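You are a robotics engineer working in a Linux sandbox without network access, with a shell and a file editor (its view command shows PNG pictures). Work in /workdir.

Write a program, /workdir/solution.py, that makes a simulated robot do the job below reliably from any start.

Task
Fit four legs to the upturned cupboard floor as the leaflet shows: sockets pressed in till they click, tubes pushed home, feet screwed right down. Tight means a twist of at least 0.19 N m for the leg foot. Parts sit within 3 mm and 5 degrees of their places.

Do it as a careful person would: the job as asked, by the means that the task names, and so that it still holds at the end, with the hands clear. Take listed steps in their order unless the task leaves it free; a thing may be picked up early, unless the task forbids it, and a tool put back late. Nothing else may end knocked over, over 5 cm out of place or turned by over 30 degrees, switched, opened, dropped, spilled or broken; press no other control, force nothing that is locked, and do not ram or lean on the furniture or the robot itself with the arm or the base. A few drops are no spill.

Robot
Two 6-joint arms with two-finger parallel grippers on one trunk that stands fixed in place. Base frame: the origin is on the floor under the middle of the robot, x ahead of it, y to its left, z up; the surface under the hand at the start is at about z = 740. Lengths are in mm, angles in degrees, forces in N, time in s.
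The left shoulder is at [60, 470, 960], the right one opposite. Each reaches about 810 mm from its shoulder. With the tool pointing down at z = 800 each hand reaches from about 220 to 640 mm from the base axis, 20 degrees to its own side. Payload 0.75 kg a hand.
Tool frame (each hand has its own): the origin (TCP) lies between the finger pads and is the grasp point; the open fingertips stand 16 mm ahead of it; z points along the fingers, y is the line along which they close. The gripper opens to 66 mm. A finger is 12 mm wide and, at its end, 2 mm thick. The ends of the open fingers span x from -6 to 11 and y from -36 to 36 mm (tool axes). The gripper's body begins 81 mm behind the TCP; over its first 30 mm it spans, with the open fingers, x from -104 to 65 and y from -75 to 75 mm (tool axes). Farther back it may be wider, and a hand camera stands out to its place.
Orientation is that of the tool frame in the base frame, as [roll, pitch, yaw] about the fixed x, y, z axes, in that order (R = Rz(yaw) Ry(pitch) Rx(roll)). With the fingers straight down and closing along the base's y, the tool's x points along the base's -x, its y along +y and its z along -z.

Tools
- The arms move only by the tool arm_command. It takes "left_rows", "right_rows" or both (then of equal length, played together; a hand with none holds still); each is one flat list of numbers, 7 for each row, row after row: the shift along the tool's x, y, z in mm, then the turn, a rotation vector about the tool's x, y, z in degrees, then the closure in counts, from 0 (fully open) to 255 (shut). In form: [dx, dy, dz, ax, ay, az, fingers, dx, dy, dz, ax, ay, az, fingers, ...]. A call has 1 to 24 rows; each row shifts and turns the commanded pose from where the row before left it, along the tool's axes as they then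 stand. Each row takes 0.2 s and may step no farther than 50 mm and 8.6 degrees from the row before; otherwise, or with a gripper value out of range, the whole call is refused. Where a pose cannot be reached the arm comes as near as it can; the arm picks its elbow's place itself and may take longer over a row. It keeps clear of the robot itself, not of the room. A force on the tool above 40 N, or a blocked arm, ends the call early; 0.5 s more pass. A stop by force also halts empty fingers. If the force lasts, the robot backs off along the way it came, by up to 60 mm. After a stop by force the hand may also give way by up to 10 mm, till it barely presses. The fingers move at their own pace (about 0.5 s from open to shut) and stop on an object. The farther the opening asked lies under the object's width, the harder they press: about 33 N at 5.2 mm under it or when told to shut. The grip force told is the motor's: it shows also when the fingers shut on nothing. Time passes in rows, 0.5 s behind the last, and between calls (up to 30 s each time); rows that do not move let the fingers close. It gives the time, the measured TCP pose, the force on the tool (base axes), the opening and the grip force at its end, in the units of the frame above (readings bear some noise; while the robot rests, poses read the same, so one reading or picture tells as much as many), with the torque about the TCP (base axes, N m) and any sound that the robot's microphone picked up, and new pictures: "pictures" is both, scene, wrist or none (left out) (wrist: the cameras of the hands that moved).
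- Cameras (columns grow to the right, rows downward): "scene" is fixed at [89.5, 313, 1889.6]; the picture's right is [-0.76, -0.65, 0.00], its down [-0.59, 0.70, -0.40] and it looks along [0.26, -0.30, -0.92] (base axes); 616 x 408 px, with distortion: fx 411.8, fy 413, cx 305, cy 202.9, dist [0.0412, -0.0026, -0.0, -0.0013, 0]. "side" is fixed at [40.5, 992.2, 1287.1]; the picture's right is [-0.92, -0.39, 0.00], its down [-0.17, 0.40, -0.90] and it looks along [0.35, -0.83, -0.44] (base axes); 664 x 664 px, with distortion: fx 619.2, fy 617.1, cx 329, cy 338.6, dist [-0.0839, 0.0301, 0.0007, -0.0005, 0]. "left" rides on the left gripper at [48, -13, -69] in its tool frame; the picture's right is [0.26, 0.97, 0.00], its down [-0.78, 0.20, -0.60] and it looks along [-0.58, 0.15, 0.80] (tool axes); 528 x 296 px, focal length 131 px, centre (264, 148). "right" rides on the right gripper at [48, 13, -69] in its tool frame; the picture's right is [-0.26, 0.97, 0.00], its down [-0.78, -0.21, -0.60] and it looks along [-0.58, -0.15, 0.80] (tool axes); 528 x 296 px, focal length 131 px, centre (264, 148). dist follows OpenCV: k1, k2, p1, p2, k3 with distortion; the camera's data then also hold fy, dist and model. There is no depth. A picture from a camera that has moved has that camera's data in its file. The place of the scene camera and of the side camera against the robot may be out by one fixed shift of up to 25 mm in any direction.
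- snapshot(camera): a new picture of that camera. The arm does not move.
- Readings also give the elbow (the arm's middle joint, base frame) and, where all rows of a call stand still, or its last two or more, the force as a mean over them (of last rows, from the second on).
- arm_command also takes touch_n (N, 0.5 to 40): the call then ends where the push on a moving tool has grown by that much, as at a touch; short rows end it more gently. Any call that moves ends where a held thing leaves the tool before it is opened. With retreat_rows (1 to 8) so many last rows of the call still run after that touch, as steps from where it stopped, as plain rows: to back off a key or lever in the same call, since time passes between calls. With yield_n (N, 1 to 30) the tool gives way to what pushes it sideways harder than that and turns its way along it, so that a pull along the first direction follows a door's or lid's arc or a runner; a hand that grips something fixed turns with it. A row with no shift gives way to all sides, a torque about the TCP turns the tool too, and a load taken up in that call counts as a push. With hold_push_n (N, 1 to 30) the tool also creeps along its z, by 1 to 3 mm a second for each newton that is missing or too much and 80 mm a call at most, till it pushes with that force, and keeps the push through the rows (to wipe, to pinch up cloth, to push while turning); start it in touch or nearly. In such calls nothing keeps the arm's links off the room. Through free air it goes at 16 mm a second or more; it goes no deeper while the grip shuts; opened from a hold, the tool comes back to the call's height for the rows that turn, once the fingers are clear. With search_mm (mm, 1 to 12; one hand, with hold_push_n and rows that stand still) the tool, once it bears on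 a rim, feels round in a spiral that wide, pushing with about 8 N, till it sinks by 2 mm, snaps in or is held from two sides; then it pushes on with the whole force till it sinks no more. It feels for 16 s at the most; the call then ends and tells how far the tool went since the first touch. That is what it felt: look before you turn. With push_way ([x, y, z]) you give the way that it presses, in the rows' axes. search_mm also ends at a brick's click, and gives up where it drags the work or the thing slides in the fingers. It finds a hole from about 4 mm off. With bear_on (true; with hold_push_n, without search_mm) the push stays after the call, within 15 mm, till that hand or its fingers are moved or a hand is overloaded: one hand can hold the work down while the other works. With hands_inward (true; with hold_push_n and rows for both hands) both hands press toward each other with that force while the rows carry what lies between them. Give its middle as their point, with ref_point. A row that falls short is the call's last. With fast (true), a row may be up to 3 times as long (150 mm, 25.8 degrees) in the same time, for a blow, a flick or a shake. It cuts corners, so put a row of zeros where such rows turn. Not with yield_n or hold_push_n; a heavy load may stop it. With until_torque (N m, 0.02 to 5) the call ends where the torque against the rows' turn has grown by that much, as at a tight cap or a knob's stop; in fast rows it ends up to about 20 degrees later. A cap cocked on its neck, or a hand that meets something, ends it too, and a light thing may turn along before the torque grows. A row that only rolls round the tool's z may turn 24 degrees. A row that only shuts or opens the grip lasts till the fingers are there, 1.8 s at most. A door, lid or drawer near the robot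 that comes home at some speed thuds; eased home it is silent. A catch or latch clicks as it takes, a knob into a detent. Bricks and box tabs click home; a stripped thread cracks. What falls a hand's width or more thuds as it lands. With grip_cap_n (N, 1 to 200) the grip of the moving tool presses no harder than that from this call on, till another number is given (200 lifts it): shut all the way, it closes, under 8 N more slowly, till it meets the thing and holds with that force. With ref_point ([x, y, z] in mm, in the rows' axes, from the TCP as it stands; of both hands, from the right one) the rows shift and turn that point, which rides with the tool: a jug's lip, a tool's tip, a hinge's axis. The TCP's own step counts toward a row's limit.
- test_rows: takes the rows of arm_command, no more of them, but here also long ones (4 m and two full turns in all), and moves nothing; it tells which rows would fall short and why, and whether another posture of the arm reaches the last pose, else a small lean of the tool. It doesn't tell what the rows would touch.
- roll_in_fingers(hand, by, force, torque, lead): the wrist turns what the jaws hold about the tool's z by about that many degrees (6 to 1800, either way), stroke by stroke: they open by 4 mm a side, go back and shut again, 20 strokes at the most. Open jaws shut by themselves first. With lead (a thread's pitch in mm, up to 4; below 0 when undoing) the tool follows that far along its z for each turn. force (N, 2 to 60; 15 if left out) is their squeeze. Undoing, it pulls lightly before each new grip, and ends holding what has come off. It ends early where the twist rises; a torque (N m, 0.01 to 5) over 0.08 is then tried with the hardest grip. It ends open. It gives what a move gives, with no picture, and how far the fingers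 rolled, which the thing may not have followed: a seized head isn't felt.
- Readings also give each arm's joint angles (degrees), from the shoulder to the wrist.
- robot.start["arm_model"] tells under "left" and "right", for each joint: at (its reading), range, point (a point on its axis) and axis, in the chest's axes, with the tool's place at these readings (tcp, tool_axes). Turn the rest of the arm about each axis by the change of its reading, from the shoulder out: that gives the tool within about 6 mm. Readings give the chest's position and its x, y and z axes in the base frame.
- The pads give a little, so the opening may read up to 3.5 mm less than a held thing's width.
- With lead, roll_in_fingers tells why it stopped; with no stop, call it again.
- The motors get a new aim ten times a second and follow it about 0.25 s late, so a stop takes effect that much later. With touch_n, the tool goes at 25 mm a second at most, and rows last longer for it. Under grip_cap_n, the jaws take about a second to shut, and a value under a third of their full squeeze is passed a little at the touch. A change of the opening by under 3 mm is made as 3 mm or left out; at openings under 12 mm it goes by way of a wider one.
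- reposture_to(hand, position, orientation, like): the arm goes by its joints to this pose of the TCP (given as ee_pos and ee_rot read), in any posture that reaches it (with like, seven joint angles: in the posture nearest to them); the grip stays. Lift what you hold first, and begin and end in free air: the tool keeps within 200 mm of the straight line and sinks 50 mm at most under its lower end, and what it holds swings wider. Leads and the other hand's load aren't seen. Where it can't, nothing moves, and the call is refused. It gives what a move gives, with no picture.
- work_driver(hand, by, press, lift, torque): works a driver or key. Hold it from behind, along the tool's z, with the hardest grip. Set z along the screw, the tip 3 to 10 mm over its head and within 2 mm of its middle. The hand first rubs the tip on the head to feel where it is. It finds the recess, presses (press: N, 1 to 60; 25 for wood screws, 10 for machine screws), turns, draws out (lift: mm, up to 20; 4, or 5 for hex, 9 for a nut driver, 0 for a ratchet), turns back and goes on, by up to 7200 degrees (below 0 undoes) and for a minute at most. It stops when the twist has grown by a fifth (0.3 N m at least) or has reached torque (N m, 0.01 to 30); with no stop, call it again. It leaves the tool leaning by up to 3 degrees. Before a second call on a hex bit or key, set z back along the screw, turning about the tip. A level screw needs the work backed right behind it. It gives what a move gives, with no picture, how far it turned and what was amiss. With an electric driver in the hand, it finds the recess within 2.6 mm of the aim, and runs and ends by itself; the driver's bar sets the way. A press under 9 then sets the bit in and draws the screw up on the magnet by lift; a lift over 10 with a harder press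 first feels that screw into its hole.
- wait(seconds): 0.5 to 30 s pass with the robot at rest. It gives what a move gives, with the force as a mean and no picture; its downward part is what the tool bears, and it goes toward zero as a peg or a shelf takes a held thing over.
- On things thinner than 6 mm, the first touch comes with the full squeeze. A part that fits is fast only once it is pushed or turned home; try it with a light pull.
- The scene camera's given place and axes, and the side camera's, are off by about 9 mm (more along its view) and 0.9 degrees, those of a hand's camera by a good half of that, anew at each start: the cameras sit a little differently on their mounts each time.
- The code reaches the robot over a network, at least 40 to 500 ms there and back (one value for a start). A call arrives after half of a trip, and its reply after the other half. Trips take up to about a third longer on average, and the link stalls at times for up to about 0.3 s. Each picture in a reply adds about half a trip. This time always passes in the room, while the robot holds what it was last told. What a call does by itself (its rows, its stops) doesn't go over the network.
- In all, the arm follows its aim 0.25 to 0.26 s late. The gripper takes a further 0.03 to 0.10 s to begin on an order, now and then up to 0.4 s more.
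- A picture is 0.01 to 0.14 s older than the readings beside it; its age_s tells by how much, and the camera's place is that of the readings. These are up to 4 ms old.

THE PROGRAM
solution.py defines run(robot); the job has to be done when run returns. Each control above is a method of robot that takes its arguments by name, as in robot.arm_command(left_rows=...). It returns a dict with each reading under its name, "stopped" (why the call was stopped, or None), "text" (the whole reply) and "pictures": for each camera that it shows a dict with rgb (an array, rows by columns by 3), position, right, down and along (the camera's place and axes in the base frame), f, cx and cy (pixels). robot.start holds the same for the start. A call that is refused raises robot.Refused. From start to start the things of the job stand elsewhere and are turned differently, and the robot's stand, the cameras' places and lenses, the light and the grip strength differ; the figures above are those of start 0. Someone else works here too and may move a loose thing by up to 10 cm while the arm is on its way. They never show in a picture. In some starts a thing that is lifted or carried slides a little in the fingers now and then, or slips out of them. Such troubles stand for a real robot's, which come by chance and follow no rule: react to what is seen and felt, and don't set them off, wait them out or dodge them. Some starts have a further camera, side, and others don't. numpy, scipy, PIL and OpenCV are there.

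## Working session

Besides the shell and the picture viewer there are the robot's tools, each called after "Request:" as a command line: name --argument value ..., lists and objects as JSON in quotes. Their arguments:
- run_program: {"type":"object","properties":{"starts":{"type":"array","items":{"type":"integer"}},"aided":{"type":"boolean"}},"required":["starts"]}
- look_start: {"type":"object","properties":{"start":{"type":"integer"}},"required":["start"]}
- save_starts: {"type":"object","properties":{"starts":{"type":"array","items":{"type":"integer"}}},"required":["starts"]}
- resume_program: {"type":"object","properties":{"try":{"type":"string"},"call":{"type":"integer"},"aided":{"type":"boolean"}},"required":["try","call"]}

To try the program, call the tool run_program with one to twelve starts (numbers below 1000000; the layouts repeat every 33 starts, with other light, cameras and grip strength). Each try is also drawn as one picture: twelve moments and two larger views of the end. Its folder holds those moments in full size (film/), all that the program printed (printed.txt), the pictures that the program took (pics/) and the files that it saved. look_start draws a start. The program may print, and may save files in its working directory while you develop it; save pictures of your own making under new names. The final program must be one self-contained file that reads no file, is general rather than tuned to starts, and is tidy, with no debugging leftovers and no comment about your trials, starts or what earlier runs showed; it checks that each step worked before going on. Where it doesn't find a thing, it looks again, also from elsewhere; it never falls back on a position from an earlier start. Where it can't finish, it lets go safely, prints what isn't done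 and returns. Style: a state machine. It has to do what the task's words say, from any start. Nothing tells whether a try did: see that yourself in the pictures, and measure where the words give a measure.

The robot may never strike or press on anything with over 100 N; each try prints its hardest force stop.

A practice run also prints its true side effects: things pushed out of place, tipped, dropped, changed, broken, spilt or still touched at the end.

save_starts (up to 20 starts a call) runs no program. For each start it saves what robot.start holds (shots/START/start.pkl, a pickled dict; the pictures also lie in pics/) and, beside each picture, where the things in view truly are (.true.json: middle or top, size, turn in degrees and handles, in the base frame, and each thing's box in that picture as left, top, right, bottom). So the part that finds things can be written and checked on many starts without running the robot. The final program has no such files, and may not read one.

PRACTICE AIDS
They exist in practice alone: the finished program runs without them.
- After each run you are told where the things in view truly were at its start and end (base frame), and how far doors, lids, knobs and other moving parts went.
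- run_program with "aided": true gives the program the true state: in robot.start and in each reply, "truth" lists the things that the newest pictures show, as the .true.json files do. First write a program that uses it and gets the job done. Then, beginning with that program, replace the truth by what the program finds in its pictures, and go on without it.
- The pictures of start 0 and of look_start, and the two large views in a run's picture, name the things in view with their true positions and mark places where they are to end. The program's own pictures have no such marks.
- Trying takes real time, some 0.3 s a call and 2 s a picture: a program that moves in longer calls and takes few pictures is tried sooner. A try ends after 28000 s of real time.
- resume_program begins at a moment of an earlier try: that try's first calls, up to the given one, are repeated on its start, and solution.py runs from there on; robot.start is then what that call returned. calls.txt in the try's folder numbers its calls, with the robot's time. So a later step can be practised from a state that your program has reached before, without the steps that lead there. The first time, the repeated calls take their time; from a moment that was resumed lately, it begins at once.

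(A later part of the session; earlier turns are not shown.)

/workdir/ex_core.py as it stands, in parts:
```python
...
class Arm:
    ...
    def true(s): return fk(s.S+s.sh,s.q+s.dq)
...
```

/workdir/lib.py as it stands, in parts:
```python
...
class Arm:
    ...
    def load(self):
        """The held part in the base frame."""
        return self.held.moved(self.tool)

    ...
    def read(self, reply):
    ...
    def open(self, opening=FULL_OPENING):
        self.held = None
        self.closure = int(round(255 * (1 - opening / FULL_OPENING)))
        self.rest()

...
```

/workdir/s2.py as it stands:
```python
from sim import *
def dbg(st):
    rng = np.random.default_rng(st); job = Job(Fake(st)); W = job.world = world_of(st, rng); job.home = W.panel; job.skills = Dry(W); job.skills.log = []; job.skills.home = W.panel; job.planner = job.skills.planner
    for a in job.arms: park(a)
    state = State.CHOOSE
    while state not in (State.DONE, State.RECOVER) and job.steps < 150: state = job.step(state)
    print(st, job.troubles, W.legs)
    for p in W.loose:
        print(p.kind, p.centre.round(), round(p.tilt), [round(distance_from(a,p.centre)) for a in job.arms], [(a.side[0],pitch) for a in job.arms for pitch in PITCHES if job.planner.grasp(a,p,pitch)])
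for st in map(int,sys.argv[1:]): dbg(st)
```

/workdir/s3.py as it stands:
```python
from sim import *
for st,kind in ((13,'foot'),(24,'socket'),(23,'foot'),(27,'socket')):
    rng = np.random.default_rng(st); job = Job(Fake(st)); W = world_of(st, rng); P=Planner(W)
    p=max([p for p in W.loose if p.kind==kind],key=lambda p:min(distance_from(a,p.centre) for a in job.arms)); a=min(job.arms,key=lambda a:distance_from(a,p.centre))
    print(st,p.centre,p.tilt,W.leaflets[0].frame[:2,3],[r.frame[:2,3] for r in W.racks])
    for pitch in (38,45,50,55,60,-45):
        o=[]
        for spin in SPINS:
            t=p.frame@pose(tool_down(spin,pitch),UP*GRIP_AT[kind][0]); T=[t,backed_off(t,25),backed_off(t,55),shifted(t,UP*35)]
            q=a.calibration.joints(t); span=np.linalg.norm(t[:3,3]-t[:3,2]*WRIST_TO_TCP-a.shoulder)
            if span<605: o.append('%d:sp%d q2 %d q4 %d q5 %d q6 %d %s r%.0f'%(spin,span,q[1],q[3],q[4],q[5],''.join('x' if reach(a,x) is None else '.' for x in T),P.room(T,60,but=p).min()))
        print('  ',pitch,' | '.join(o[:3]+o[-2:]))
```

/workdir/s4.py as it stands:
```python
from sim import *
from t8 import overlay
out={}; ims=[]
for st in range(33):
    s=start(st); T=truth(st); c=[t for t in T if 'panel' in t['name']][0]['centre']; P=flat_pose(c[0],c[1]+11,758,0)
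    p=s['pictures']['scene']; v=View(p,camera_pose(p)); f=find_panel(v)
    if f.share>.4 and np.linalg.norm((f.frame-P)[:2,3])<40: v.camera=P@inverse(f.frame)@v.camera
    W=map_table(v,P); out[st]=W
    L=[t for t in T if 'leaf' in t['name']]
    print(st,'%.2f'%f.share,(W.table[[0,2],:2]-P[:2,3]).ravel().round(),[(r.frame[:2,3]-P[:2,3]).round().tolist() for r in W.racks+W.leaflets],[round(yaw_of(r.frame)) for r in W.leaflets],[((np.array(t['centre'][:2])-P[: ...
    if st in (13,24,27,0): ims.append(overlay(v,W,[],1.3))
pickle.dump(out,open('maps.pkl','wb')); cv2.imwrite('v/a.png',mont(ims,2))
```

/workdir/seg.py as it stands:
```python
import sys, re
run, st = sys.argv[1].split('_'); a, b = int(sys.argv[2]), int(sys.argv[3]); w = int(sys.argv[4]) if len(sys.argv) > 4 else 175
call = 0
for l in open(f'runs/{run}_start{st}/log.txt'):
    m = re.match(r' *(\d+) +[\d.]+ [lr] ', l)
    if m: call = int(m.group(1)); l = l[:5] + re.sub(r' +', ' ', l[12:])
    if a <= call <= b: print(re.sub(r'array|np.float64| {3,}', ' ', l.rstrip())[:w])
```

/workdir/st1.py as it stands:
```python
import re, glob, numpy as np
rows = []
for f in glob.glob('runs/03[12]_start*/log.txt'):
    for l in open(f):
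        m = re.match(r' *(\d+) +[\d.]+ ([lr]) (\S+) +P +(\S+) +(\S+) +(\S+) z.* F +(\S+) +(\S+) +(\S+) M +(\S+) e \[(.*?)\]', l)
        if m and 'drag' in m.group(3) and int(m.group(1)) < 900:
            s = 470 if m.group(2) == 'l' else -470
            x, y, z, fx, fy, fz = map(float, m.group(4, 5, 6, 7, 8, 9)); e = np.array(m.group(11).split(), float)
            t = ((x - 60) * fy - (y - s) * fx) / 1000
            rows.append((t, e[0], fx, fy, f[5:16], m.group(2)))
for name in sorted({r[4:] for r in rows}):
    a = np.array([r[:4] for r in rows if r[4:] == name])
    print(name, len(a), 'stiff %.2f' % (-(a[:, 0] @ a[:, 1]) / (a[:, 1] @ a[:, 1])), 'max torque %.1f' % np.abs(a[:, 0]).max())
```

```bash
cd /workdir; cat src/f_survey.py
```

```text
# ---------------------------------------------------------------------------------------------
# Mapping the table
# ---------------------------------------------------------------------------------------------

RACK_HALF = np.array([165.0, 27.0])
TABLE_TRIM = 10.0
LEAFLET_HALF_WIDTH, LEAFLET_LENGTH, LEAFLET_LEAN = 210.0, 328.0, 36.0


def find_panel(view):
    """The panel's Fit in a fixed camera's picture; the camera's own error is still in it."""
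    rough = search_panel(view, flat_pose(450, 0, BOARD_Z, 0), 300, 30)
    return align([view], lambda v, frame: panel_edges(v, frame, v.blocked), rough, rough[:3, 3],
                 (1, 1, 5, 20, 20, 15), (4, 3, 2, 2))


def levelled(frame):
    return flat_pose(frame[0, 3], frame[1, 3], BOARD_Z, yaw_of(frame))


def coolness(view, panel):
    """How much bluer than the table top around the panel each pixel is."""
    warmth = view.log[..., 0] - view.log[..., 2]
    grid = level_grid(shifted(panel, UP * (TABLE_Z - BOARD_Z)), (-130, 130), (-560, 560), 10.0)
    beside = np.abs(transform(inverse(panel), grid)[..., 1]) > 350
    return np.nanmedian(view.from_above(warmth, grid)[beside]) - warmth


def find_table(view, panel):
    """The corners of the table top: from the panel outwards, where its colour first changes."""
    def extent(frame):
        grid = level_grid(frame, (0, 900), (-250, 250), 4.0)
        colours = np.ma.masked_invalid(np.stack([view.from_above(view.log[..., k], grid) for k in range(3)], -1))
        profile = np.ma.median(colours, axis=1).filled(-9.0)
        steps = np.abs(profile[3:] - profile[:-3]).max(1)
        first = np.argmax(np.r_[steps, 1.0] > 0.15)
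        return 4.0 * (first + np.argmax(np.r_[steps, 1.0][first:first + 4]) + 1.5)

    top = shifted(panel, UP * (TABLE_Z - BOARD_Z))
    left, right = (side * (380 + extent(top @ flat_pose(90, side * 380, 0, side * 90))) for side in (1, -1))
    front = -110 - max(extent(top @ flat_pose(-110, y, 0, 180)) for y in (right + 180, 0, left - 180))
    back = 250 + max(extent(top @ flat_pose(250, y, 0, 0)) for y in (right + 180, left - 180))
    return transform(top, [(front, right, 0), (back, right, 0), (back, left, 0), (front, left, 0)])


def find_racks(view, world):
    """The two wooden strips that hold parts."""
    def template(x, y):
        def within(margin):
            return (np.abs(x) < RACK_HALF[0] + margin) & (np.abs(y) < RACK_HALF[1] + margin)
        return [1.0 * within(0) - 1.0 * (within(15) & ~within(0))]

    grid = level_grid(shifted(world.panel, UP * (RACK_Z - BOARD_Z)), (-300, 400), (-600, 600), 3.0)
    wood = np.clip((view.from_above(coolness(view, world.panel), grid) + 0.15) / -0.1, -1, 1)
    red = view.from_above(view.log[..., 0], grid)
    wood[(red < np.nanpercentile(red, 70) - 0.6) | (world.inside_table(grid) < 5)] = 0
    racks = []
    for _ in range(2):
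        for block in [board_of(world.panel), lip_of(world.panel)] + racks:
            wood[block.lies_under(grid, 8)] = -1
        score, middle, angle = best_match([wood], grid, template, (-4, -2, 0, 2, 4))
        if score > 6000:
            frame = pose(world.panel[:3, :3] @ rot_z(angle), middle)
            racks.append(Box(frame, (*-RACK_HALF, TABLE_Z - RACK_Z), (*RACK_HALF, 0.0)))
    return racks


def find_leaflets(view, world):
    """The leaflet, a white sheet that leans back on its stand; a list of one or none."""
    white = np.clip((coolness(view, world.panel) - 0.05) / 0.04, -1, 1)
    across, up = np.meshgrid(np.arange(-232.5, 233, 15), np.arange(-22.5, 200, 15))
    depth = np.minimum(LEAFLET_HALF_WIDTH - np.abs(across), up)
    sheet, inside = np.stack([np.zeros_like(up), across, up], -1)[depth < 25], depth[depth < 25] > 0
    weights = np.where(inside, 1 / inside.sum(), -1 / (~inside).sum())
    feet = level_grid(shifted(world.panel, UP * (TABLE_Z - BOARD_Z)), (140, 400), (-400, 400), 10.0).reshape(-1, 3)
    best = (0.4, None)
    for yaw in np.arange(-24, 25, 3) + yaw_of(world.panel):
        rotation = rot_z(yaw) @ rot_y(LEAFLET_LEAN)
        scores = view.sample(white, view.project(feet[:, None] + sheet @ rotation.T), 0.0) @ weights
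        if scores.max() > best[0]:
            best = (scores.max(), pose(rotation, feet[np.argmax(scores)]))
    if best[1] is None:
        return []
    return [Box(best[1], (0.0, -LEAFLET_HALF_WIDTH, 0.0), (10.0, LEAFLET_HALF_WIDTH, LEAFLET_LENGTH))]


def map_table(view, panel):
    world = World(panel, find_table(view, panel))
    world.racks = find_racks(view, world)
    world.leaflets = find_leaflets(view, world)
    return world


# ---------------------------------------------------------------------------------------------
# Finding loose parts
# ---------------------------------------------------------------------------------------------

# The ways in which a part can rest: kind, tilt, number of directions tried, and how readily it is believed.
RESTING = [("socket", 0, 1, 1.0), ("socket", 30, 8, 0.96), ("socket", 111, 8, 0.88), ("socket", 180, 1, 0.9),
           ("tube", 0, 1, 1.0), ("tube", 90, 24, 0.9), ("tube", 180, 1, 0.9),
           ("foot", 0, 1, 1.0), ("foot", 78, 8, 0.9), ("foot", 180, 1, 0.9)]
NEARBY = level_grid(pose(), (-45, 46), (-45, 46), 1.5).reshape(-1, 3)


def darkness(view, plain):
    """How much darker each pixel is than the smooth brightness of the plain surfaces."""
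    y, x = (np.indices(view.size) - view.centre[::-1, None, None]) / view.size[1]
    basis = np.stack([np.ones_like(x), x, y, x * x + y * y, (x * x + y * y) ** 2], -1)
    terms, red = basis[plain][::7], view.log[..., 0][plain][::7]
    bright = red >= np.percentile(red, 35)
    for _ in range(5):
        weights = np.linalg.solve(terms[bright].T @ terms[bright] + np.diag([0, 1, 1, 0.03, 0.03]),
                                  terms[bright].T @ red[bright])
        bright = red - terms @ weights > -0.15
    return basis @ weights - view.log[..., 0]


def visible(view, part):
    """The share of a part that is in the picture and not behind the hand."""
    return np.mean(view.sample(view.blocked, view.project(part.points()), 1.0) == 0)


class Sight:
    """How much each pixel of a view speaks for (+) or against (-) a loose part; 0 where it cannot tell."""

    def __init__(self, view, world):
        self.view, self.world = view, world
        board, lip = board_of(world.panel), lip_of(world.panel)
        wood = view.mask(outline_of([board] + world.racks)) > 0
        top = (view.mask([world.table] + board.solids()) > 0) & (view.mask(outline_of(world.leaflets)) == 0)
        self.telling = (view.blocked | view.mask(outline_of([lip] + world.fitted()), grow=2)) == 0
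        self.dark, self.evidence = np.zeros(view.size), np.zeros(view.size, np.float32)
        bare = top & self.telling & ~wood
        if bare.sum() < 300:
            self.telling[:] = False
            return
        self.dark = darkness(view, top & self.telling)
        warmth = view.log[..., 0] - view.log[..., 2]
        cool = np.median(warmth[bare & (self.dark <= np.median(self.dark[bare]) + 0.1)]) - warmth
        evidence = np.clip((self.dark + 2 * np.clip(cool, -0.4, 0.2) - np.where(wood, 0.2, 0.4)) / 0.2, -1.5, 1)
        self.evidence[self.telling] = np.where(top, evidence, np.minimum(evidence, 0.2) / 2)[self.telling]

    def sharpness(self, points):
        """Pixels per mm at these points; 0 where they are not seen."""
        seen = self.view.sample(self.telling.astype(np.uint8), self.view.project(points), 0.0)
        return seen * self.view.focal[0] / np.linalg.norm(points - self.view.eye, axis=-1)

    def silhouette(self, part):
        floor = self.world.floor(part.centre)
        return self.view.mask([np.maximum(solid, (-np.inf, -np.inf, floor)) for solid in part.solids()])

    def pixel_area(self, point):
        local = self.view.local((*point[:2], LIP_Z))
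        return max(local[2], 1.0) ** 3 / np.linalg.norm(local) / self.view.focal[0] ** 2

    def score(self, part, seed):
        """The area (mm^2) that the part explains, less if it has the wrong look."""
        return cv2.sumElems(self.evidence * self.silhouette(part))[0] * self.pixel_area(seed) * self.likeness(part)

    def likeness(self, part):
        """A weight that is lower where grey looks black, or a flat end hollow, or the other way round."""
        facing = part.axis @ unit(self.view.eye - part.centre)
        end = UP * SHAPES[part.kind][-1, 2] * np.sign(facing) * (1.0 if abs(facing) > 0.6 else 0.3)
        disc = np.vstack([CIRCLE[::3] * radius for radius in (3, 6, 9, 12)])
        shades = self.view.from_above(self.dark, transform(part.frame, disc + end))
        if not np.isfinite(shades).all():
            return 0.9
        light, middle, deep = np.percentile(shades, (10, 50, 95))
        if part.kind == "tube":
            return np.interp(middle, (0.65, 1.0), (1.0, 0.7))
        weight = np.interp(middle, (0.5, 0.8), (0.7, 1.0))
        if abs(facing) < 0.6:
            return weight * 0.95
        hollow = np.interp(deep - light, (0.08, 0.2), (0.0, 1.0))
        opening_seen = (facing > 0) == (part.kind == "socket")
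        return weight * (0.85 + 0.15 * (hollow if opening_seen else 1 - hollow))

    def gains(self, part, offsets):
        """The evidence that the part would cover if it were shifted by each of the offsets."""
        mask = self.silhouette(part)
        x, y, width, height = cv2.boundingRect(mask)
        if not width:
            return 0.0
        shifts = np.clip(self.view.project(part.centre + offsets) - self.view.project(part.centre), -60, 60)
        pad = int(np.abs(shifts).max()) + 2
        window = np.pad(self.evidence, pad)[y:y + height + 2 * pad, x:x + width + 2 * pad]
        match = cv2.matchTemplate(window, mask[y:y + height, x:x + width].astype(np.float32), cv2.TM_CCORR)
        return self.view.sample(match, shifts + pad) * self.pixel_area(part.centre)

    def erase(self, part):
        np.minimum(self.evidence, 0, out=self.evidence, where=self.view.mask(part.solids(), grow=1) > 0)


def guesses_at(world, seed):
    """Parts in all resting poses at the seed, each with the belief that it gets."""
    floor = world.floor(seed)
    for kind, tilt, count, belief in RESTING:
        sunk = floor == RACK_Z and tilt == 0 and kind != "foot"
        for direction in np.arange(count) * 360 / count:
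            yield resting(kind, tilt, direction, np.array([*seed[:2], TABLE_Z if sunk else floor])), belief
    for part in world.loose:
        if np.linalg.norm((part.centre - seed)[:2]) < 45:
            yield part, 1.08


def explain(sights, world, seed):
    """The part that best explains the patch at the seed, and the area that it explains."""
    def slide(part, distance):
        offsets = NEARBY[np.linalg.norm(NEARBY, axis=1) <= distance]
        gains = sum(sight.gains(part, offsets) for sight in sights) - np.linalg.norm(offsets, axis=1)
        return Part(part.kind, shifted(part.frame, offsets[np.argmax(gains)]))

    def score(part):
        return np.mean([sight.score(part, seed) for sight in sights])

    def plausibility(part):
        blocks = [lip_of(world.panel)] + [board_of(world.panel)] * (world.floor(part.centre) != BOARD_Z)
        return np.interp(min(block.distance(part.points()).min() for block in blocks), (-9, -4), (0.6, 1.0))

    guesses = [(slide(part, 45 if part.kind == "tube" else 20), belief) for part, belief in guesses_at(world, seed)]
    guesses.sort(key=lambda guess: -guess[1] * plausibility(guess[0]) * score(guess[0]))
    results = []
    for part, belief in guesses[:6]:
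        tilt = 8.0 if 10 < part.tilt < 170 else 2.0
        fit = align_part([sight.view for sight in sights], slide(part, 10), outline_of([lip_of(world.panel)]),
                         (tilt, tilt, tilt, 5, 5, 2), (5, 4, 3, 2), floor=world.floor(part.centre))
        part = Part(part.kind, fit.frame)
        results.append((part, belief * plausibility(part) * (0.7 + 0.3 * fit.share) * score(part)))
    return max(results, key=lambda result: result[1])


def find_parts(views, world, middle, radius):
    """Explains the dark patches within a radius by loose parts, the plainest patch first."""
    sights = [Sight(view, world) for view in views]
    grid = level_grid(pose(None, (*middle[:2], LIP_Z - 5)), (-radius, radius), (-radius, radius), 4.0)
    untried = (np.linalg.norm((grid - middle)[..., :2], axis=-1) < radius) & (world.inside_table(grid) > -25)
    points = grid[untried]
    pixels, weights = [s.view.project(points) for s in sights], np.array([s.sharpness(points) ** 2 for s in sights])
    found, level, inside = [], np.zeros(untried.shape), untried.copy()
    while len(found) < 16:
        layers = [sight.view.sample(sight.evidence, at, 0.0) for sight, at in zip(sights, pixels)]
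        level[inside] = np.clip(np.sum(weights * layers, 0) / (weights.sum(0) + 1e-3), -0.3, 1)
        strength = np.where(untried, cv2.GaussianBlur(level, (0, 0), 2.2), 0)
        if strength.max() < 0.35:
            break
        seed = grid[np.unravel_index(np.argmax(strength), strength.shape)]
        untried &= np.linalg.norm(grid - seed, axis=-1) > 15
        around = seed + np.vstack([CIRCLE[::4] * 35, CIRCLE[::4] * 20 + UP * 60])
        sharpness = [np.mean(values) * np.mean(values > 0) ** 3 for values in (s.sharpness(around) for s in sights)]
        part, area = explain([sights[k] for k in np.argsort(sharpness)[-3:] if sharpness[k] >= 0.5 * max(sharpness)], world, seed)
        if area > 600 and all(other.distance(part.centre) > 8 for other in found):
            found.append(part)
            for sight in sights:
                sight.erase(part)
    return found


def update_parts(views, world, middle, radius):
    """Replaces what is known of the loose parts within a radius by what the views show plainly."""
    def seen(part):
        return max(visible(view, part) for view in views)

    found = [part for part in find_parts(views, world, middle, radius + 25) if seen(part) > 0.7]
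    world.loose = found + [part for part in world.loose
                           if (np.linalg.norm((part.centre - middle)[:2]) > radius or seen(part) < 0.8)
                           and all(other.distance(part.centre) > 8 for other in found)]
```

```bash
cd /workdir; for a in "033_9 214 226" "033_8 277 290" "032_9 436 446" "032_28 667 677" "033_0 562 572"; do echo "## $a"; python3 seg.py $a 230 | grep -v "^ *[0-9]* [lr] " | grep -v see_panel | cut -c1-200 | head -9; done
```

```text
## 033_9 214 226
=== CHOOSE call 214 t 453
=== PICK call 214 t 453 left sock(604.4,340.5,758.9 t0.0) pitch 0 open 60 -> hole 2
 TRUE sock(607,349,760.5 t0 y132) pane(427,14,758.0 t0 y-88)
 find_parts 1.9s tube(551.2,328.8,757.8 t87.6) sock(718.1,298.9,759.9 t0.9)
 TRUE sock(511,345,761.0 t30 y-99) pane(427,14,758.0 t0 y-88)
 TRUE sock(607,349,760.5 t0 y132)
 find_parts 1.4s foot(547.6,472.2,759.2 t0.8) sock(604.0,341.0,760.7 t0.3) sock(718.2,299.5,759.5 t1.0) sock(508.1,337.0,762.1 t37.2)
=== CHOOSE call 223 t 472
=== PICK call 223 t 472 left sock(604.0,341.0,760.7 t0.0) pitch 0 open 60 -> hole 2
## 033_8 277 290
=== CHOOSE call 277 t 500
=== PICK call 277 t 500 left sock(321.2,289.0,760.2 t25.1) pitch 0 open 60 -> sock(380.0,0.0,778.5 t0.0)
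 TRUE sock(329,294,761.0 t29 y34) pane(406,-39,758.0 t0 y-90)
 find_parts 0.2s sock(323.0,292.7,759.7 t29.6)
 TRUE sock(329,294,761.0 t29 y34) pane(406,-39,758.0 t0 y-90)
 TRUE sock(329,294,761.0 t29 y34) pane(406,-39,758.0 t0 y-90)
 find_parts 0.6s foot(337.9,410.8,759.3 t1.7) sock(323.4,292.3,759.3 t31.0)
=== CHOOSE call 285 t 511
=== PICK call 285 t 511 left sock(323.4,292.3,759.3 t31.0) pitch -30 open 60 -> sock(380.0,-60.0,778.5 t0.0)
## 032_9 436 446
=== CHOOSE call 436 t 878
=== PICK call 436 t 878 right tube(563.3,-333.8,800.0 t0.0) pitch 15 open 54 -> tube(420.0,40.0,818.0 t0.0)
 TRUE tube(574,-326,800.0 t0 y120) pane(438,-2,758.0 t0 y-87)
 find_parts 0.9s tube(607.3,-340.1,756.5 t98.0) foot(610.1,-329.1,779.5 t1.5) foot(605.4,-436.1,759.2 t2.1)
 TRUE tube(574,-326,800.0 t0 y120) pane(438,-2,758.0 t0 y-87)
 TRUE tube(574,-326,800.0 t0 y120) pane(438,-2,758.0 t0 y-87)
 find_parts 2.1s tube(591.4,-379.3,757.7 t105.2) tube(746.5,-362.4,798.1 t1.2)
=== SURVEY call 443 t 892
 TRUE foot(398,-454,760.5 t0 y80)
## 032_28 667 677
 TRUE pane(400,11,758.0 t0 y-90)
=== CHOOSE call 667 t 1132
=== PICK call 667 t 1132 right foot(511.5,-374.8,758.4 t0.0) pitch 0 open 66 -> hole 3
 TRUE foot(463,-415,760.5 t0 y149) pane(400,11,758.0 t0 y-90)
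 find_parts 0.6s foot(466.7,-412.8,758.7 t0.3) foot(616.4,-370.9,758.1 t1.0)
 TRUE foot(463,-415,760.5 t0 y149)
 TRUE pane(400,11,758.0 t0 y-90)
 find_parts 0.9s foot(466.8,-413.2,758.3 t0.5) foot(615.9,-371.0,757.4 t0.7)
=== CHOOSE call 676 t 1148
## 033_0 562 572
=== CHOOSE call 562 t 1006
=== PICK call 562 t 1006 left foot(554.9,474.4,758.7 t0.0) pitch 0 open 66 -> hole 2
 TRUE
 find_parts 0.3s foot(637.3,475.8,759.5 t0.8) foot(522.1,570.4,758.6 t2.1)
 TRUE
 TRUE foot(520,565,760.5 t0 y-49)
 find_parts 0.8s foot(637.9,476.7,758.5 t0.8) foot(521.5,571.5,758.7 t1.2)
=== CHOOSE call 570 t 1019
=== PICK call 570 t 1019 right foot(531.3,-336.8,759.3 t0.0) pitch 0 open 66 -> hole 3
```

```bash
cd /workdir; python3 thr.py 033_start0 033_start9 033_start18 033_start19; tail -3 runs/033_start0/calls.txt | cut -c1-300
```

```text
runs/033_start0/log.txt
   r 890.0/0 [14] 886.5/51 [16] 883.5/101 [17] 879.5/151 ! 879.5/151 [17] 878.5/24 ! 878.5/24 [18] 878.5/23 [34] T
   l 889.5/0 ! 889.5/0 [12] 886.5/55 [15] 883.5/105 [12] 879.5/155 [14] 878.5/24 [34] F 878.5/16 [16] 878.5/16 [34] F 878.5/14 [17] 878.5/14 [31] F
   r 889.5/0 [13] 886.5/49 [14] 883.5/102 [10] 879.5/155 [16] 878.5/23 [33] T
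   l 890.0/0 [11] 886.5/52 [11] 883.5/104 [8] 879.5/154 [15] 878.5/24 [35] T
runs/033_start18/log.txt
   r 889.5/0 [14] 886.5/51 [15] 883.5/102 [12] 879.5/154 [17] 878.5/23 [33] T
   l 890.0/0 [14] 886.5/52 [15] 883.5/105 [9] 879.5/157 [14] 878.5/24 [32] F 878.5/17 [16] 878.5/17 [32] T
   l 890.0/0 [10] 886.5/55 [12] 883.5/106 [11] 879.5/156 [14] 878.5/22 [32] T
   r 890.0/0 ! 890.0/0 [14] 886.5/50 [14] 883.5/98 [14] 879.5/148 [20] 878.5/22 [32] T
runs/033_start19/log.txt
   l 890.0/0 [13] 886.5/53 [14] 883.5/104 [11] 879.5/155 [16] 878.5/22 [31] T
   r 890.0/0 [14] 886.5/50 [11] 883.5/102 [14] 879.5/153 [16] 878.5/23 [33] T
   l 889.5/0 [7] 886.5/54 [11] 883.5/104 [7] 879.5/161 [15] 878.5/25 [31] T
   r 889.5/0 [16] 886.5/51 [15] 883.5/100 [14] 879.5/151 [17] 878.5/24 ! 878.5/24 [17] 878.5/23 [32] T
runs/033_start9/log.txt
   l 890.0/0 [16] 886.5/52 [16] 883.5/103 [15] 879.5/156 [15] 878.5/24 [32] T
   r 889.5/0 [16] 886.5/51 [14] 883.5/102 [15] 879.5/152 [15] 878.5/19 ! 878.5/19 [17] 878.5/19 [34] T
   l 890.0/0 [12] 886.5/53 [13] 883.5/104 [10] 879.5/157 [15] 878.5/23 [31] T
   r 890.0/0 [14] 886.5/50 [14] 883.5/102 [12] 879.5/153 [14] 878.5/22 [31] T
1341 2394.2 s arm_command
1342 2397.7 s arm_command
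1343 2398.6 s reposture_to
```

```bash
cd /workdir; cat > t25.py <<'E'
import re, glob, numpy as np, collections
G = collections.defaultdict(list)
for f in glob.glob('runs/03[23]*/log.txt'):
    L = open(f).read().split('\n'); z = None
    for i, l in enumerate(L):
        m = re.search(r'see_foot .*,([\d.]+) t', l)
        if 'look<see_foot' in l:
            t = re.search(r'foot\(-?\d+,-?\d+,([\d.]+)', L[i + 1]); z = t and float(t.group(1))
        m = re.match(r' *\d+ +[\d.]+ ([lr]) (\S+) .* F +(\S+) +(\S+) +(\S+) M +(\S+) e \[(.*)\]', l)
        if m and z:
            k = m.group(2); Fz, M, e = float(m.group(5)), float(m.group(6)), float(m.group(7).split()[5])
            if k == 'roll<screw': G['run' if z > 881 else 'hard' if Fz > 26 else 'light slip'].append((Fz, M, e))
            if k == 'roll<grip_foot': G['free back'].append((Fz, M, e))
            if k == 'twist<screw' and 'stopped' not in l: G['twist no flag'].append((Fz, M, e))
for k, v in G.items(): print(k, len(v), np.mean(v, 0).round(3), np.std(v, 0).round(3))
E
python3 t25.py; python3 - <<'E'
import json,glob
f=sorted(glob.glob('/workdir/shots/0/pics/*scene*.true.json')+glob.glob('/workdir/shots/0/*scene*.true.json'))[0]
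d=json.load(open(f)); print(type(d), list(d) if isinstance(d,dict) else len(d))
T=d if isinstance(d,list) else d['things']
for t in T[:3]: print(t)
if isinstance(d,dict):
    for k in d:
        if k!='things': print(k, str(d[k])[:600])
E
```

```text
free back 185 [ 0.825 -0.093 -0.412] [1.069 0.025 0.212]
run 75 [13.757  0.095  0.359] [2.359 0.035 0.177]
light slip 50 [16.32   0.092  0.294] [1.461 0.039 0.191]
hard 41 [33.58   0.094  0.332] [1.32  0.058 0.192]
twist no flag 25 [33.912  0.061  0.252] [1.402 0.043 0.212]
<class 'dict'> ['time_s', 'things']
{'name': 'leg tube', 'centre': [370.0, -288.0, 800.0], 'size': [34.0, 34.0, 120.0], 'yaw': -32.0, 'tilt': 0, 'foot_top_z': [740.0, 860.0], 'box': [352, 133, 367, 163]}
{'name': 'leg tube', 'centre': [438.0, -185.0, 800.0], 'size': [34.0, 34.0, 120.0], 'yaw': 93.0, 'tilt': 0, 'foot_top_z': [740.0, 860.0], 'box': [315, 145, 327, 158]}
{'name': 'leg tube', 'centre': [513.0, -230.0, 800.0], 'size': [34.0, 34.0, 120.0], 'yaw': -90.0, 'tilt': 0, 'foot_top_z': [740.0, 860.0], 'box': [305, 121, 316, 148]}
time_s 0.0
```

```bash
cd /workdir; grep -l "until_torque\|roll_in_fingers" runs/0[012]*/solution.py | tr '\n' ' '; echo; for r in runs/00[5-9]* runs/01* runs/02[0-3]*; do echo "$r $(wc -l < $r/printed.txt) $(grep -ci 'torque\|twist' $r/printed.txt)"; done | tr '\n' ';'; echo; wc -l s2.py s3.py s4.py s5.py st1.py ex2.py; cat s5.py | head -70
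```

```text
runs/009_start0/solution.py runs/022_start0/solution.py 
runs/005_start0 60 0;runs/006_start0 56 0;runs/007_start0 72 0;runs/008_start0 65 0;runs/009_start0 37 0;runs/010_start0 44 0;runs/011_start0 38 0;runs/012_start0 45 0;runs/013_start0 88 0;runs/014_start0 33 0;runs/015_start0 24 0;runs/016_start0 59 0;runs/017_start0 80 0;runs/018_start0 88 0;runs/019_start0 98 0;runs/020_start0 13 0;runs/021_start0 183 0;runs/022_start0 98 8;runs/023_start0 24 0;
  10 s2.py
  12 s3.py
  12 s4.py
  11 s5.py
  13 st1.py
  31 ex2.py
  89 total
from sim import *
from t8 import overlay
ims=[]
for st in (18,24,20,13):
    s=start(st); T=truth(st); c=[t for t in T if 'panel' in t['name']][0]['centre']; P=flat_pose(c[0],c[1]+11,758,0)
    p=s['pictures']['scene']; v=View(p,camera_pose(p)); f=find_panel(v); v.camera=P@inverse(f.frame)@v.camera; print(v.eye)
    im=draw(v,None,1.3)
    for x,z,col in ((150,760,(0,0,255)),(150,660,(0,255,0)),(190,760,(255,0,0))):
        u=((v.project([(x,-560,z),(x,560,z)])+.5)*1.3).astype(int); cv2.line(im,tuple(u[0]),tuple(u[1]),col,1)
    ims.append(im)
cv2.imwrite('v/a.png',mont(ims,2))
```

```bash
cd /workdir; awk '/^RESUME|^def run/{f=1} f' runs/022_start0/solution.py | tail -45 | cut -c1-200; grep -i "torque\|twist\|true\|foot" runs/022_start0/printed.txt | cut -c1-230 | head -40; echo; awk '/^RESUME|^def run/{f=1} f' runs/023_start0/solution.py | tail -30 | cut -c1-200; cut -c1-200 runs/023_start0/printed.txt
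```

```text
def run(robot):
    try: main(robot)
    finally: save(robot)
def main(robot):
    a=Arm(robot,'left'); W=dict(pictures='wrist'); a.g=255
    s,L=pickle.load(open('/workdir/runs/011_start0/log.pkl','rb'))
    a.cmd=(L[7][2],L[7][3])
    r=a.p-a.S; t=np.array([r[1],-r[0],0]); t/=np.linalg.norm(t); rad=np.array([-t[1],t[0],0])
    def rep(tag=''):
        f,u,k=near(a.r,'foot',a.p),near(a.r,'tube',a.p),near(a.r,'sock',a.p); print('#### %s side %.1f rad %.1f Fz %.1f Mz %.2f q6 %.0f rel %d tilt %d %d'%(tag,-a.F@t,a.F@rad,a.F[2],a.M[2],a.q[5],(f['
    def push(f):
        tot=0
        for i in range(3):
            e=f-a.F[2]
            if e<2: break
            a.press(1.35*e,**W); tot+=1.35*e
        rep('push'); return tot
    for T in (.08,.12,.16,.19,.22,.26):
        tot=push(33); a.roll(40,step=5,until_torque=T,**W); rep('T %.2f'%T)
    if not a.r['stopped']: a.press(-tot+5)
    c=np.array([361,221,772.])
    for th in (3,5,7):
        a.grip(0); a.roll(-120-a.q[5]); a.grip(255); qc=ik(a.S,*a.cmd); p0,R0=a.true(); D=rv(np.cross([0,0,1],t)*th); d=a.tik(c+D@(p0-c),D@R0)-a.q
        a.goq(qc+d,step=6,**W); rep('tilt %d'%th); tot=push(32)
        a.roll(60,step=5,until_torque=.2+.02*th,**W); rep('turn T %.2f'%(.2+.02*th))
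        qc[5]=a.q[5]; a.goq(qc,step=6,**W); rep('up')
      tube 361,221,823 y-11 t0 762-883 | sock 361,221,765 y-112 t0 745-786 | foot 362,221,878 y-43 t0 857-898 | pane 451,68,758 y-88 t0 740-776
      tube 361,221,822 y-11 t0 762-883 | sock 361,221,765 y-112 t0 745-786 | foot 361,220,878 y-43 t0 857-898 | pane 451,68,758 y-88 t0 740-776
3 l roll40 t339 P 360.7 218.6 894.9 z -0.1 -0.5 F -3.7 2.2 1.6 M -0.05 -0.13 -0.12 q6 -100.2 e6 21.4 gap 53.8 stopped in row 5 (left hand): the torque grew by the amount asked; the commanded pose is now the measured one 
      tube 362,221,823 y-22 t1 763-883 | sock 361,221,765 y-112 t0 745-786 | foot 362,220,878 y-62 t1 857-899 | pane 451,68,758 y-88 t0 740-776
#### T 0.08 side -0.7 rad -4.2 Fz 1.6 Mz -0.12 q6 -100 rel -40 tilt 1 0 [362.0, 220.0, 878.0] stopped in row 5 (left hand): the torque grew by the amount asked; the commanded pose is now the measured one
      tube 362,220,822 y-21 t1 762-883 | sock 361,221,765 y-112 t0 745-786 | foot 362,220,878 y-61 t1 857-899 | pane 451,68,758 y-88 t0 740-776
      tube 362,221,822 y-21 t1 762-883 | sock 361,221,765 y-112 t0 745-786 | foot 361,220,878 y-61 t1 857-899 | pane 451,68,758 y-88 t0 740-776
6 l roll40 t345 P 360.2 218.7 894.8 z -0.3 -0.4 F -3.1 2.4 2.3 M -0.04 -0.10 -0.14 q6 -87.4 e6 27.2 gap 53.8 stopped in row 4 (left hand): the torque grew by the amount asked; the commanded pose is now the measured one 
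      tube 361,221,823 y-34 t1 763-883 | sock 361,221,765 y-112 t0 745-786 | foot 361,220,878 y-75 t1 857-899 | pane 451,68,758 y-88 t0 740-776
#### T 0.12 side -0.2 rad -3.9 Fz 2.3 Mz -0.14 q6 -87 rel -41 tilt 1 0 [361.0, 220.0, 878.0] stopped in row 4 (left hand): the torque grew by the amount asked; the commanded pose is now the measured one
      tube 361,221,823 y-34 t1 762-883 | sock 361,221,765 y-112 t0 745-786 | foot 361,220,878 y-74 t1 857-899 | pane 451,68,758 y-88 t0 740-776
      tube 361,221,822 y-34 t1 762-883 | sock 361,221,765 y-112 t0 745-786 | foot 361,220,878 y-74 t1 857-899 | pane 451,68,758 y-88 t0 740-776
9 l roll40 t351 P 359.7 218.9 894.7 z -0.4 -0.3 F -2.8 2.7 1.2 M -0.06 -0.11 -0.15 q6 -74.7 e6 27.3 gap 53.8 stopped in row 4 (left hand): the torque grew by the amount asked; the commanded pose is now the measured one 
      tube 361,220,823 y-46 t1 763-883 | sock 361,221,765 y-112 t0 745-786 | foot 361,220,878 y-87 t1 857-899 | pane 451,68,758 y-88 t0 740-776
#### T 0.16 side 0.3 rad -3.9 Fz 1.2 Mz -0.15 q6 -75 rel -41 tilt 1 0 [361.0, 220.0, 878.0] stopped in row 4 (left hand): the torque grew by the amount asked; the commanded pose is now the measured one
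      tube 361,220,823 y-46 t1 762-883 | sock 361,221,765 y-112 t0 745-786 | foot 361,220,878 y-87 t1 857-899 | pane 451,68,758 y-88 t0 740-776
      tube 361,220,822 y-46 t1 762-883 | sock 361,221,765 y-112 t0 745-786 | foot 361,220,878 y-87 t1 857-899 | pane 451,68,758 y-88 t0 740-776
      tube 362,221,822 y-83 t1 762-883 | sock 361,221,765 y-113 t0 745-786 | foot 362,220,877 y-126 t1 856-898 | pane 451,68,758 y-88 t0 740-776
      tube 362,220,822 y-123 t1 762-883 | sock 361,221,765 y-114 t0 745-786 | foot 362,220,877 y-166 t1 857-898 | pane 451,68,758 y-88 t0 740-776
      tube 361,220,822 y-163 t1 762-883 | sock 361,221,765 y-115 t0 745-786 | foot 361,219,877 y154 t1 857-898 | pane 451,68,758 y-88 t0 740-776
      tube 354,225,825 y-160 t6 763-888 | sock 359,222,766 y-114 t2 745-788 | foot 349,229,880 y157 t6 856-904 | pane 450,69,758 y-88 t0 740-776
      tube 355,225,824 y-159 t5 762-886 | sock 359,222,766 y-114 t2 744-788 | foot 351,229,879 y157 t5 855-902 | pane 450,69,758 y-88 t0 740-776
      tube 355,225,824 y-160 t5 762-885 | sock 359,222,766 y-114 t2 744-788 | foot 352,229,878 y157 t5 855-902 | pane 450,69,758 y-88 t0 740-776
      tube 355,226,824 y-160 t5 762-885 | sock 359,222,766 y-114 t2 744-788 | foot 352,229,878 y157 t5 855-902 | pane 450,69,758 y-88 t0 740-776
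23 l roll60 t384 P 352.2 228.2 860.7 z -1.1 5.2 F -0.9 1.0 1.7 M -0.03 -0.15 -0.13 q6 -114.0 e6 50.4 gap 45.5 stopped in row 3 (left hand): the torque grew by the amount asked; the commanded pose is now the measured one 
      tube 357,226,824 y-167 t5 763-886 | sock 359,222,766 y-115 t2 744-788 | foot 355,230,879 y148 t5 855-903 | pane 450,69,758 y-88 t0 740-776
#### turn T 0.26 side 0.2 rad -1.3 Fz 1.7 Mz -0.13 q6 -114 rel -45 tilt 5 2 [355.0, 230.0, 879.0] stopped in row 3 (left hand): the torque grew by the amount asked; the commanded pose is now the measured one
      tube 354,227,824 y-163 t6 763-886 | sock 355,222,766 y-114 t2 744-788 | foot 354,233,879 y152 t6 855-904 | pane 447,69,758 y-87 t0 740-776
      tube 348,220,825 y-160 t6 763-886 | sock 353,221,766 y-114 t2 745-788 | foot 342,219,880 y154 t6 855-904 | pane 446,70,758 y-87 t0 740-776
      tube 350,221,824 y-160 t3 762-885 | sock 353,221,766 y-114 t2 745-788 | foot 346,221,879 y155 t3 856-901 | pane 446,70,758 y-87 t0 740-776
      tube 350,221,823 y-160 t3 762-884 | sock 353,221,766 y-114 t2 745-788 | foot 347,221,878 y155 t3 856-901 | pane 446,70,758 y-87 t0 740-776
      tube 350,222,823 y-160 t3 762-884 | sock 353,221,766 y-114 t2 745-788 | foot 348,223,878 y155 t3 856-900 | pane 446,70,758 y-87 t0 740-776
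      tube 348,222,823 y139 t2 763-884 | sock 351,222,766 y-117 t1 745-787 | foot 347,221,878 y94 t2 857-900 | pane 445,71,758 y-87 t0 740-776
      tube 345,224,826 y143 t1 766-887 | sock 347,223,766 y-116 t1 745-787 | foot 344,224,882 y97 t1 861-903 | pane 442,73,758 y-86 t0 740-776
      tube 343,220,824 y142 t6 763-886 | sock 347,223,766 y-116 t1 745-787 | foot 339,216,879 y97 t6 855-904 | pane 442,73,758 y-86 t0 740-776
      tube 343,220,824 y143 t5 762-885 | sock 347,223,766 y-116 t1 745-787 | foot 339,216,878 y97 t5 854-903 | pane 442,73,758 y-86 t0 740-776
      tube 343,220,823 y142 t5 762-885 | sock 347,223,766 y-116 t1 745-787 | foot 340,216,878 y97 t5 854-902 | pane 442,73,758 y-86 t0 740-776
      tube 343,220,823 y142 t5 762-885 | sock 347,223,766 y-116 t1 745-787 | foot 340,216,878 y97 t5 854-902 | pane 442,73,758 y-86 t0 740-776
      tube 344,221,823 y82 t3 762-885 | sock 347,223,766 y-117 t1 745-787 | foot 342,219,878 y37 t3 856-901 | pane 442,73,758 y-86 t0 740-776
      tube 344,225,826 y90 t1 765-886 | sock 343,224,766 y-117 t1 745-787 | foot 344,226,881 y45 t1 860-902 | pane 440,75,758 y-86 t0 740-776

def run(robot):
    L=Arm(robot,'left'); Rr=Arm(robot,'right')
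    L.go([330,40,960],down(0,0),'l')
    Rr.go([330,-230,930],down(90,60),'r',pictures='both')
    for az in (-45,-90,-135,-180):
        L.go([330,40,960],down(az if az>-170 else -179,0),'l')
        Rr.rows([],'v',pictures='both')
    L.go([330,40,960],down(-90,0),'l')
    for g in (60,110,160,255):
        L.grip(g,pictures='both')
    save(robot)
1 l l t2 P 329.1 39.3 966.1 z 0.5 -0.4 F -0.5 -1.4 3.2 M 0.09 0.00 0.09 q6 -58.2 e6 0.2 gap 66.0  
2 r r t6 P 330.7 -228.6 930.7 z -0.1 49.7 F 4.7 1.6 -1.1 M -0.14 -0.01 -0.04 q6 -129.2 e6 0.1 gap 66.0  
      pane 460,59,758 y-90 t0 740-776
3 l l t8 P 328.4 39.9 962.0 z 0.1 -0.1 F -4.6 6.2 -1.0 M 0.01 0.09 0.12 q6 -13.7 e6 0.6 gap 66.0  
4 r v t9 P 330.4 -228.8 930.7 z -0.1 49.7 F 4.4 1.6 -0.6 M -0.15 0.00 -0.06 q6 -129.2 e6 0.1 gap 66.0  
      pane 460,59,758 y-90 t0 740-776
5 l l t12 P 329.5 39.2 961.8 z 0.3 -0.3 F 0.0 -1.7 1.1 M 0.01 0.05 0.10 q6 31.6 e6 0.4 gap 66.0  
6 r v t12 P 330.1 -228.9 930.4 z -0.1 49.7 F 3.4 1.5 -1.0 M -0.10 0.00 0.00 q6 -129.2 e6 0.1 gap 66.0  
      pane 460,59,758 y-90 t0 740-776
7 l l t15 P 328.6 40.1 960.9 z -0.1 0.1 F -7.0 10.4 -3.1 M -0.09 -0.02 0.13 q6 76.8 e6 0.1 gap 66.0  
8 r v t16 P 329.9 -229.1 930.3 z -0.1 49.8 F 3.0 1.4 -0.5 M -0.12 0.03 -0.03 q6 -129.4 e6 0.3 gap 66.0  
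      pane 460,59,758 y-90 t0 740-776
9 l l t18 P 329.2 39.7 961.2 z 0.1 0.1 F -1.9 0.9 0.6 M 0.04 0.09 0.11 q6 120.5 e6 0.4 gap 66.0  
10 r v t19 P 329.8 -229.2 930.3 z -0.1 49.8 F 2.2 1.2 -0.9 M -0.09 -0.02 -0.05 q6 -129.4 e6 0.3 gap 66.0  
      pane 460,59,758 y-90 t0 740-776
11 l l t22 P 329.2 39.7 961.0 z 0.1 -0.0 F -2.6 4.9 -1.4 M -0.09 -0.02 -0.11 q6 32.2 e6 -0.2 gap 66.0  
12 l grip t23 P 329.1 38.7 960.3 z -0.0 -0.3 F 1.6 -3.3 1.4 M 0.12 -0.01 -0.06 q6 32.1 e6 -0.2 gap 50.0  
      pane 460,59,758 y-90 t0 740-776
13 l grip t25 P 328.3 40.7 960.3 z -0.2 0.2 F -3.9 6.3 -1.5 M -0.12 -0.02 -0.13 q6 32.0 e6 -0.1 gap 38.0  
      pane 460,59,758 y-90 t0 740-776
14 l grip t26 P 328.8 41.0 960.8 z -0.1 0.3 F -6.3 9.8 -3.1 M -0.12 0.01 0.08 q6 32.0 e6 -0.1 gap 25.0  
      pane 460,59,758 y-90 t0 740-776
15 l grip t28 P 329.3 39.6 960.7 z 0.1 -0.1 F -0.7 0.1 0.3 M -0.09 0.02 0.04 q6 32.0 e6 -0.1 gap 0.0  
      pane 460,59,758 y-90 t0 740-776
```

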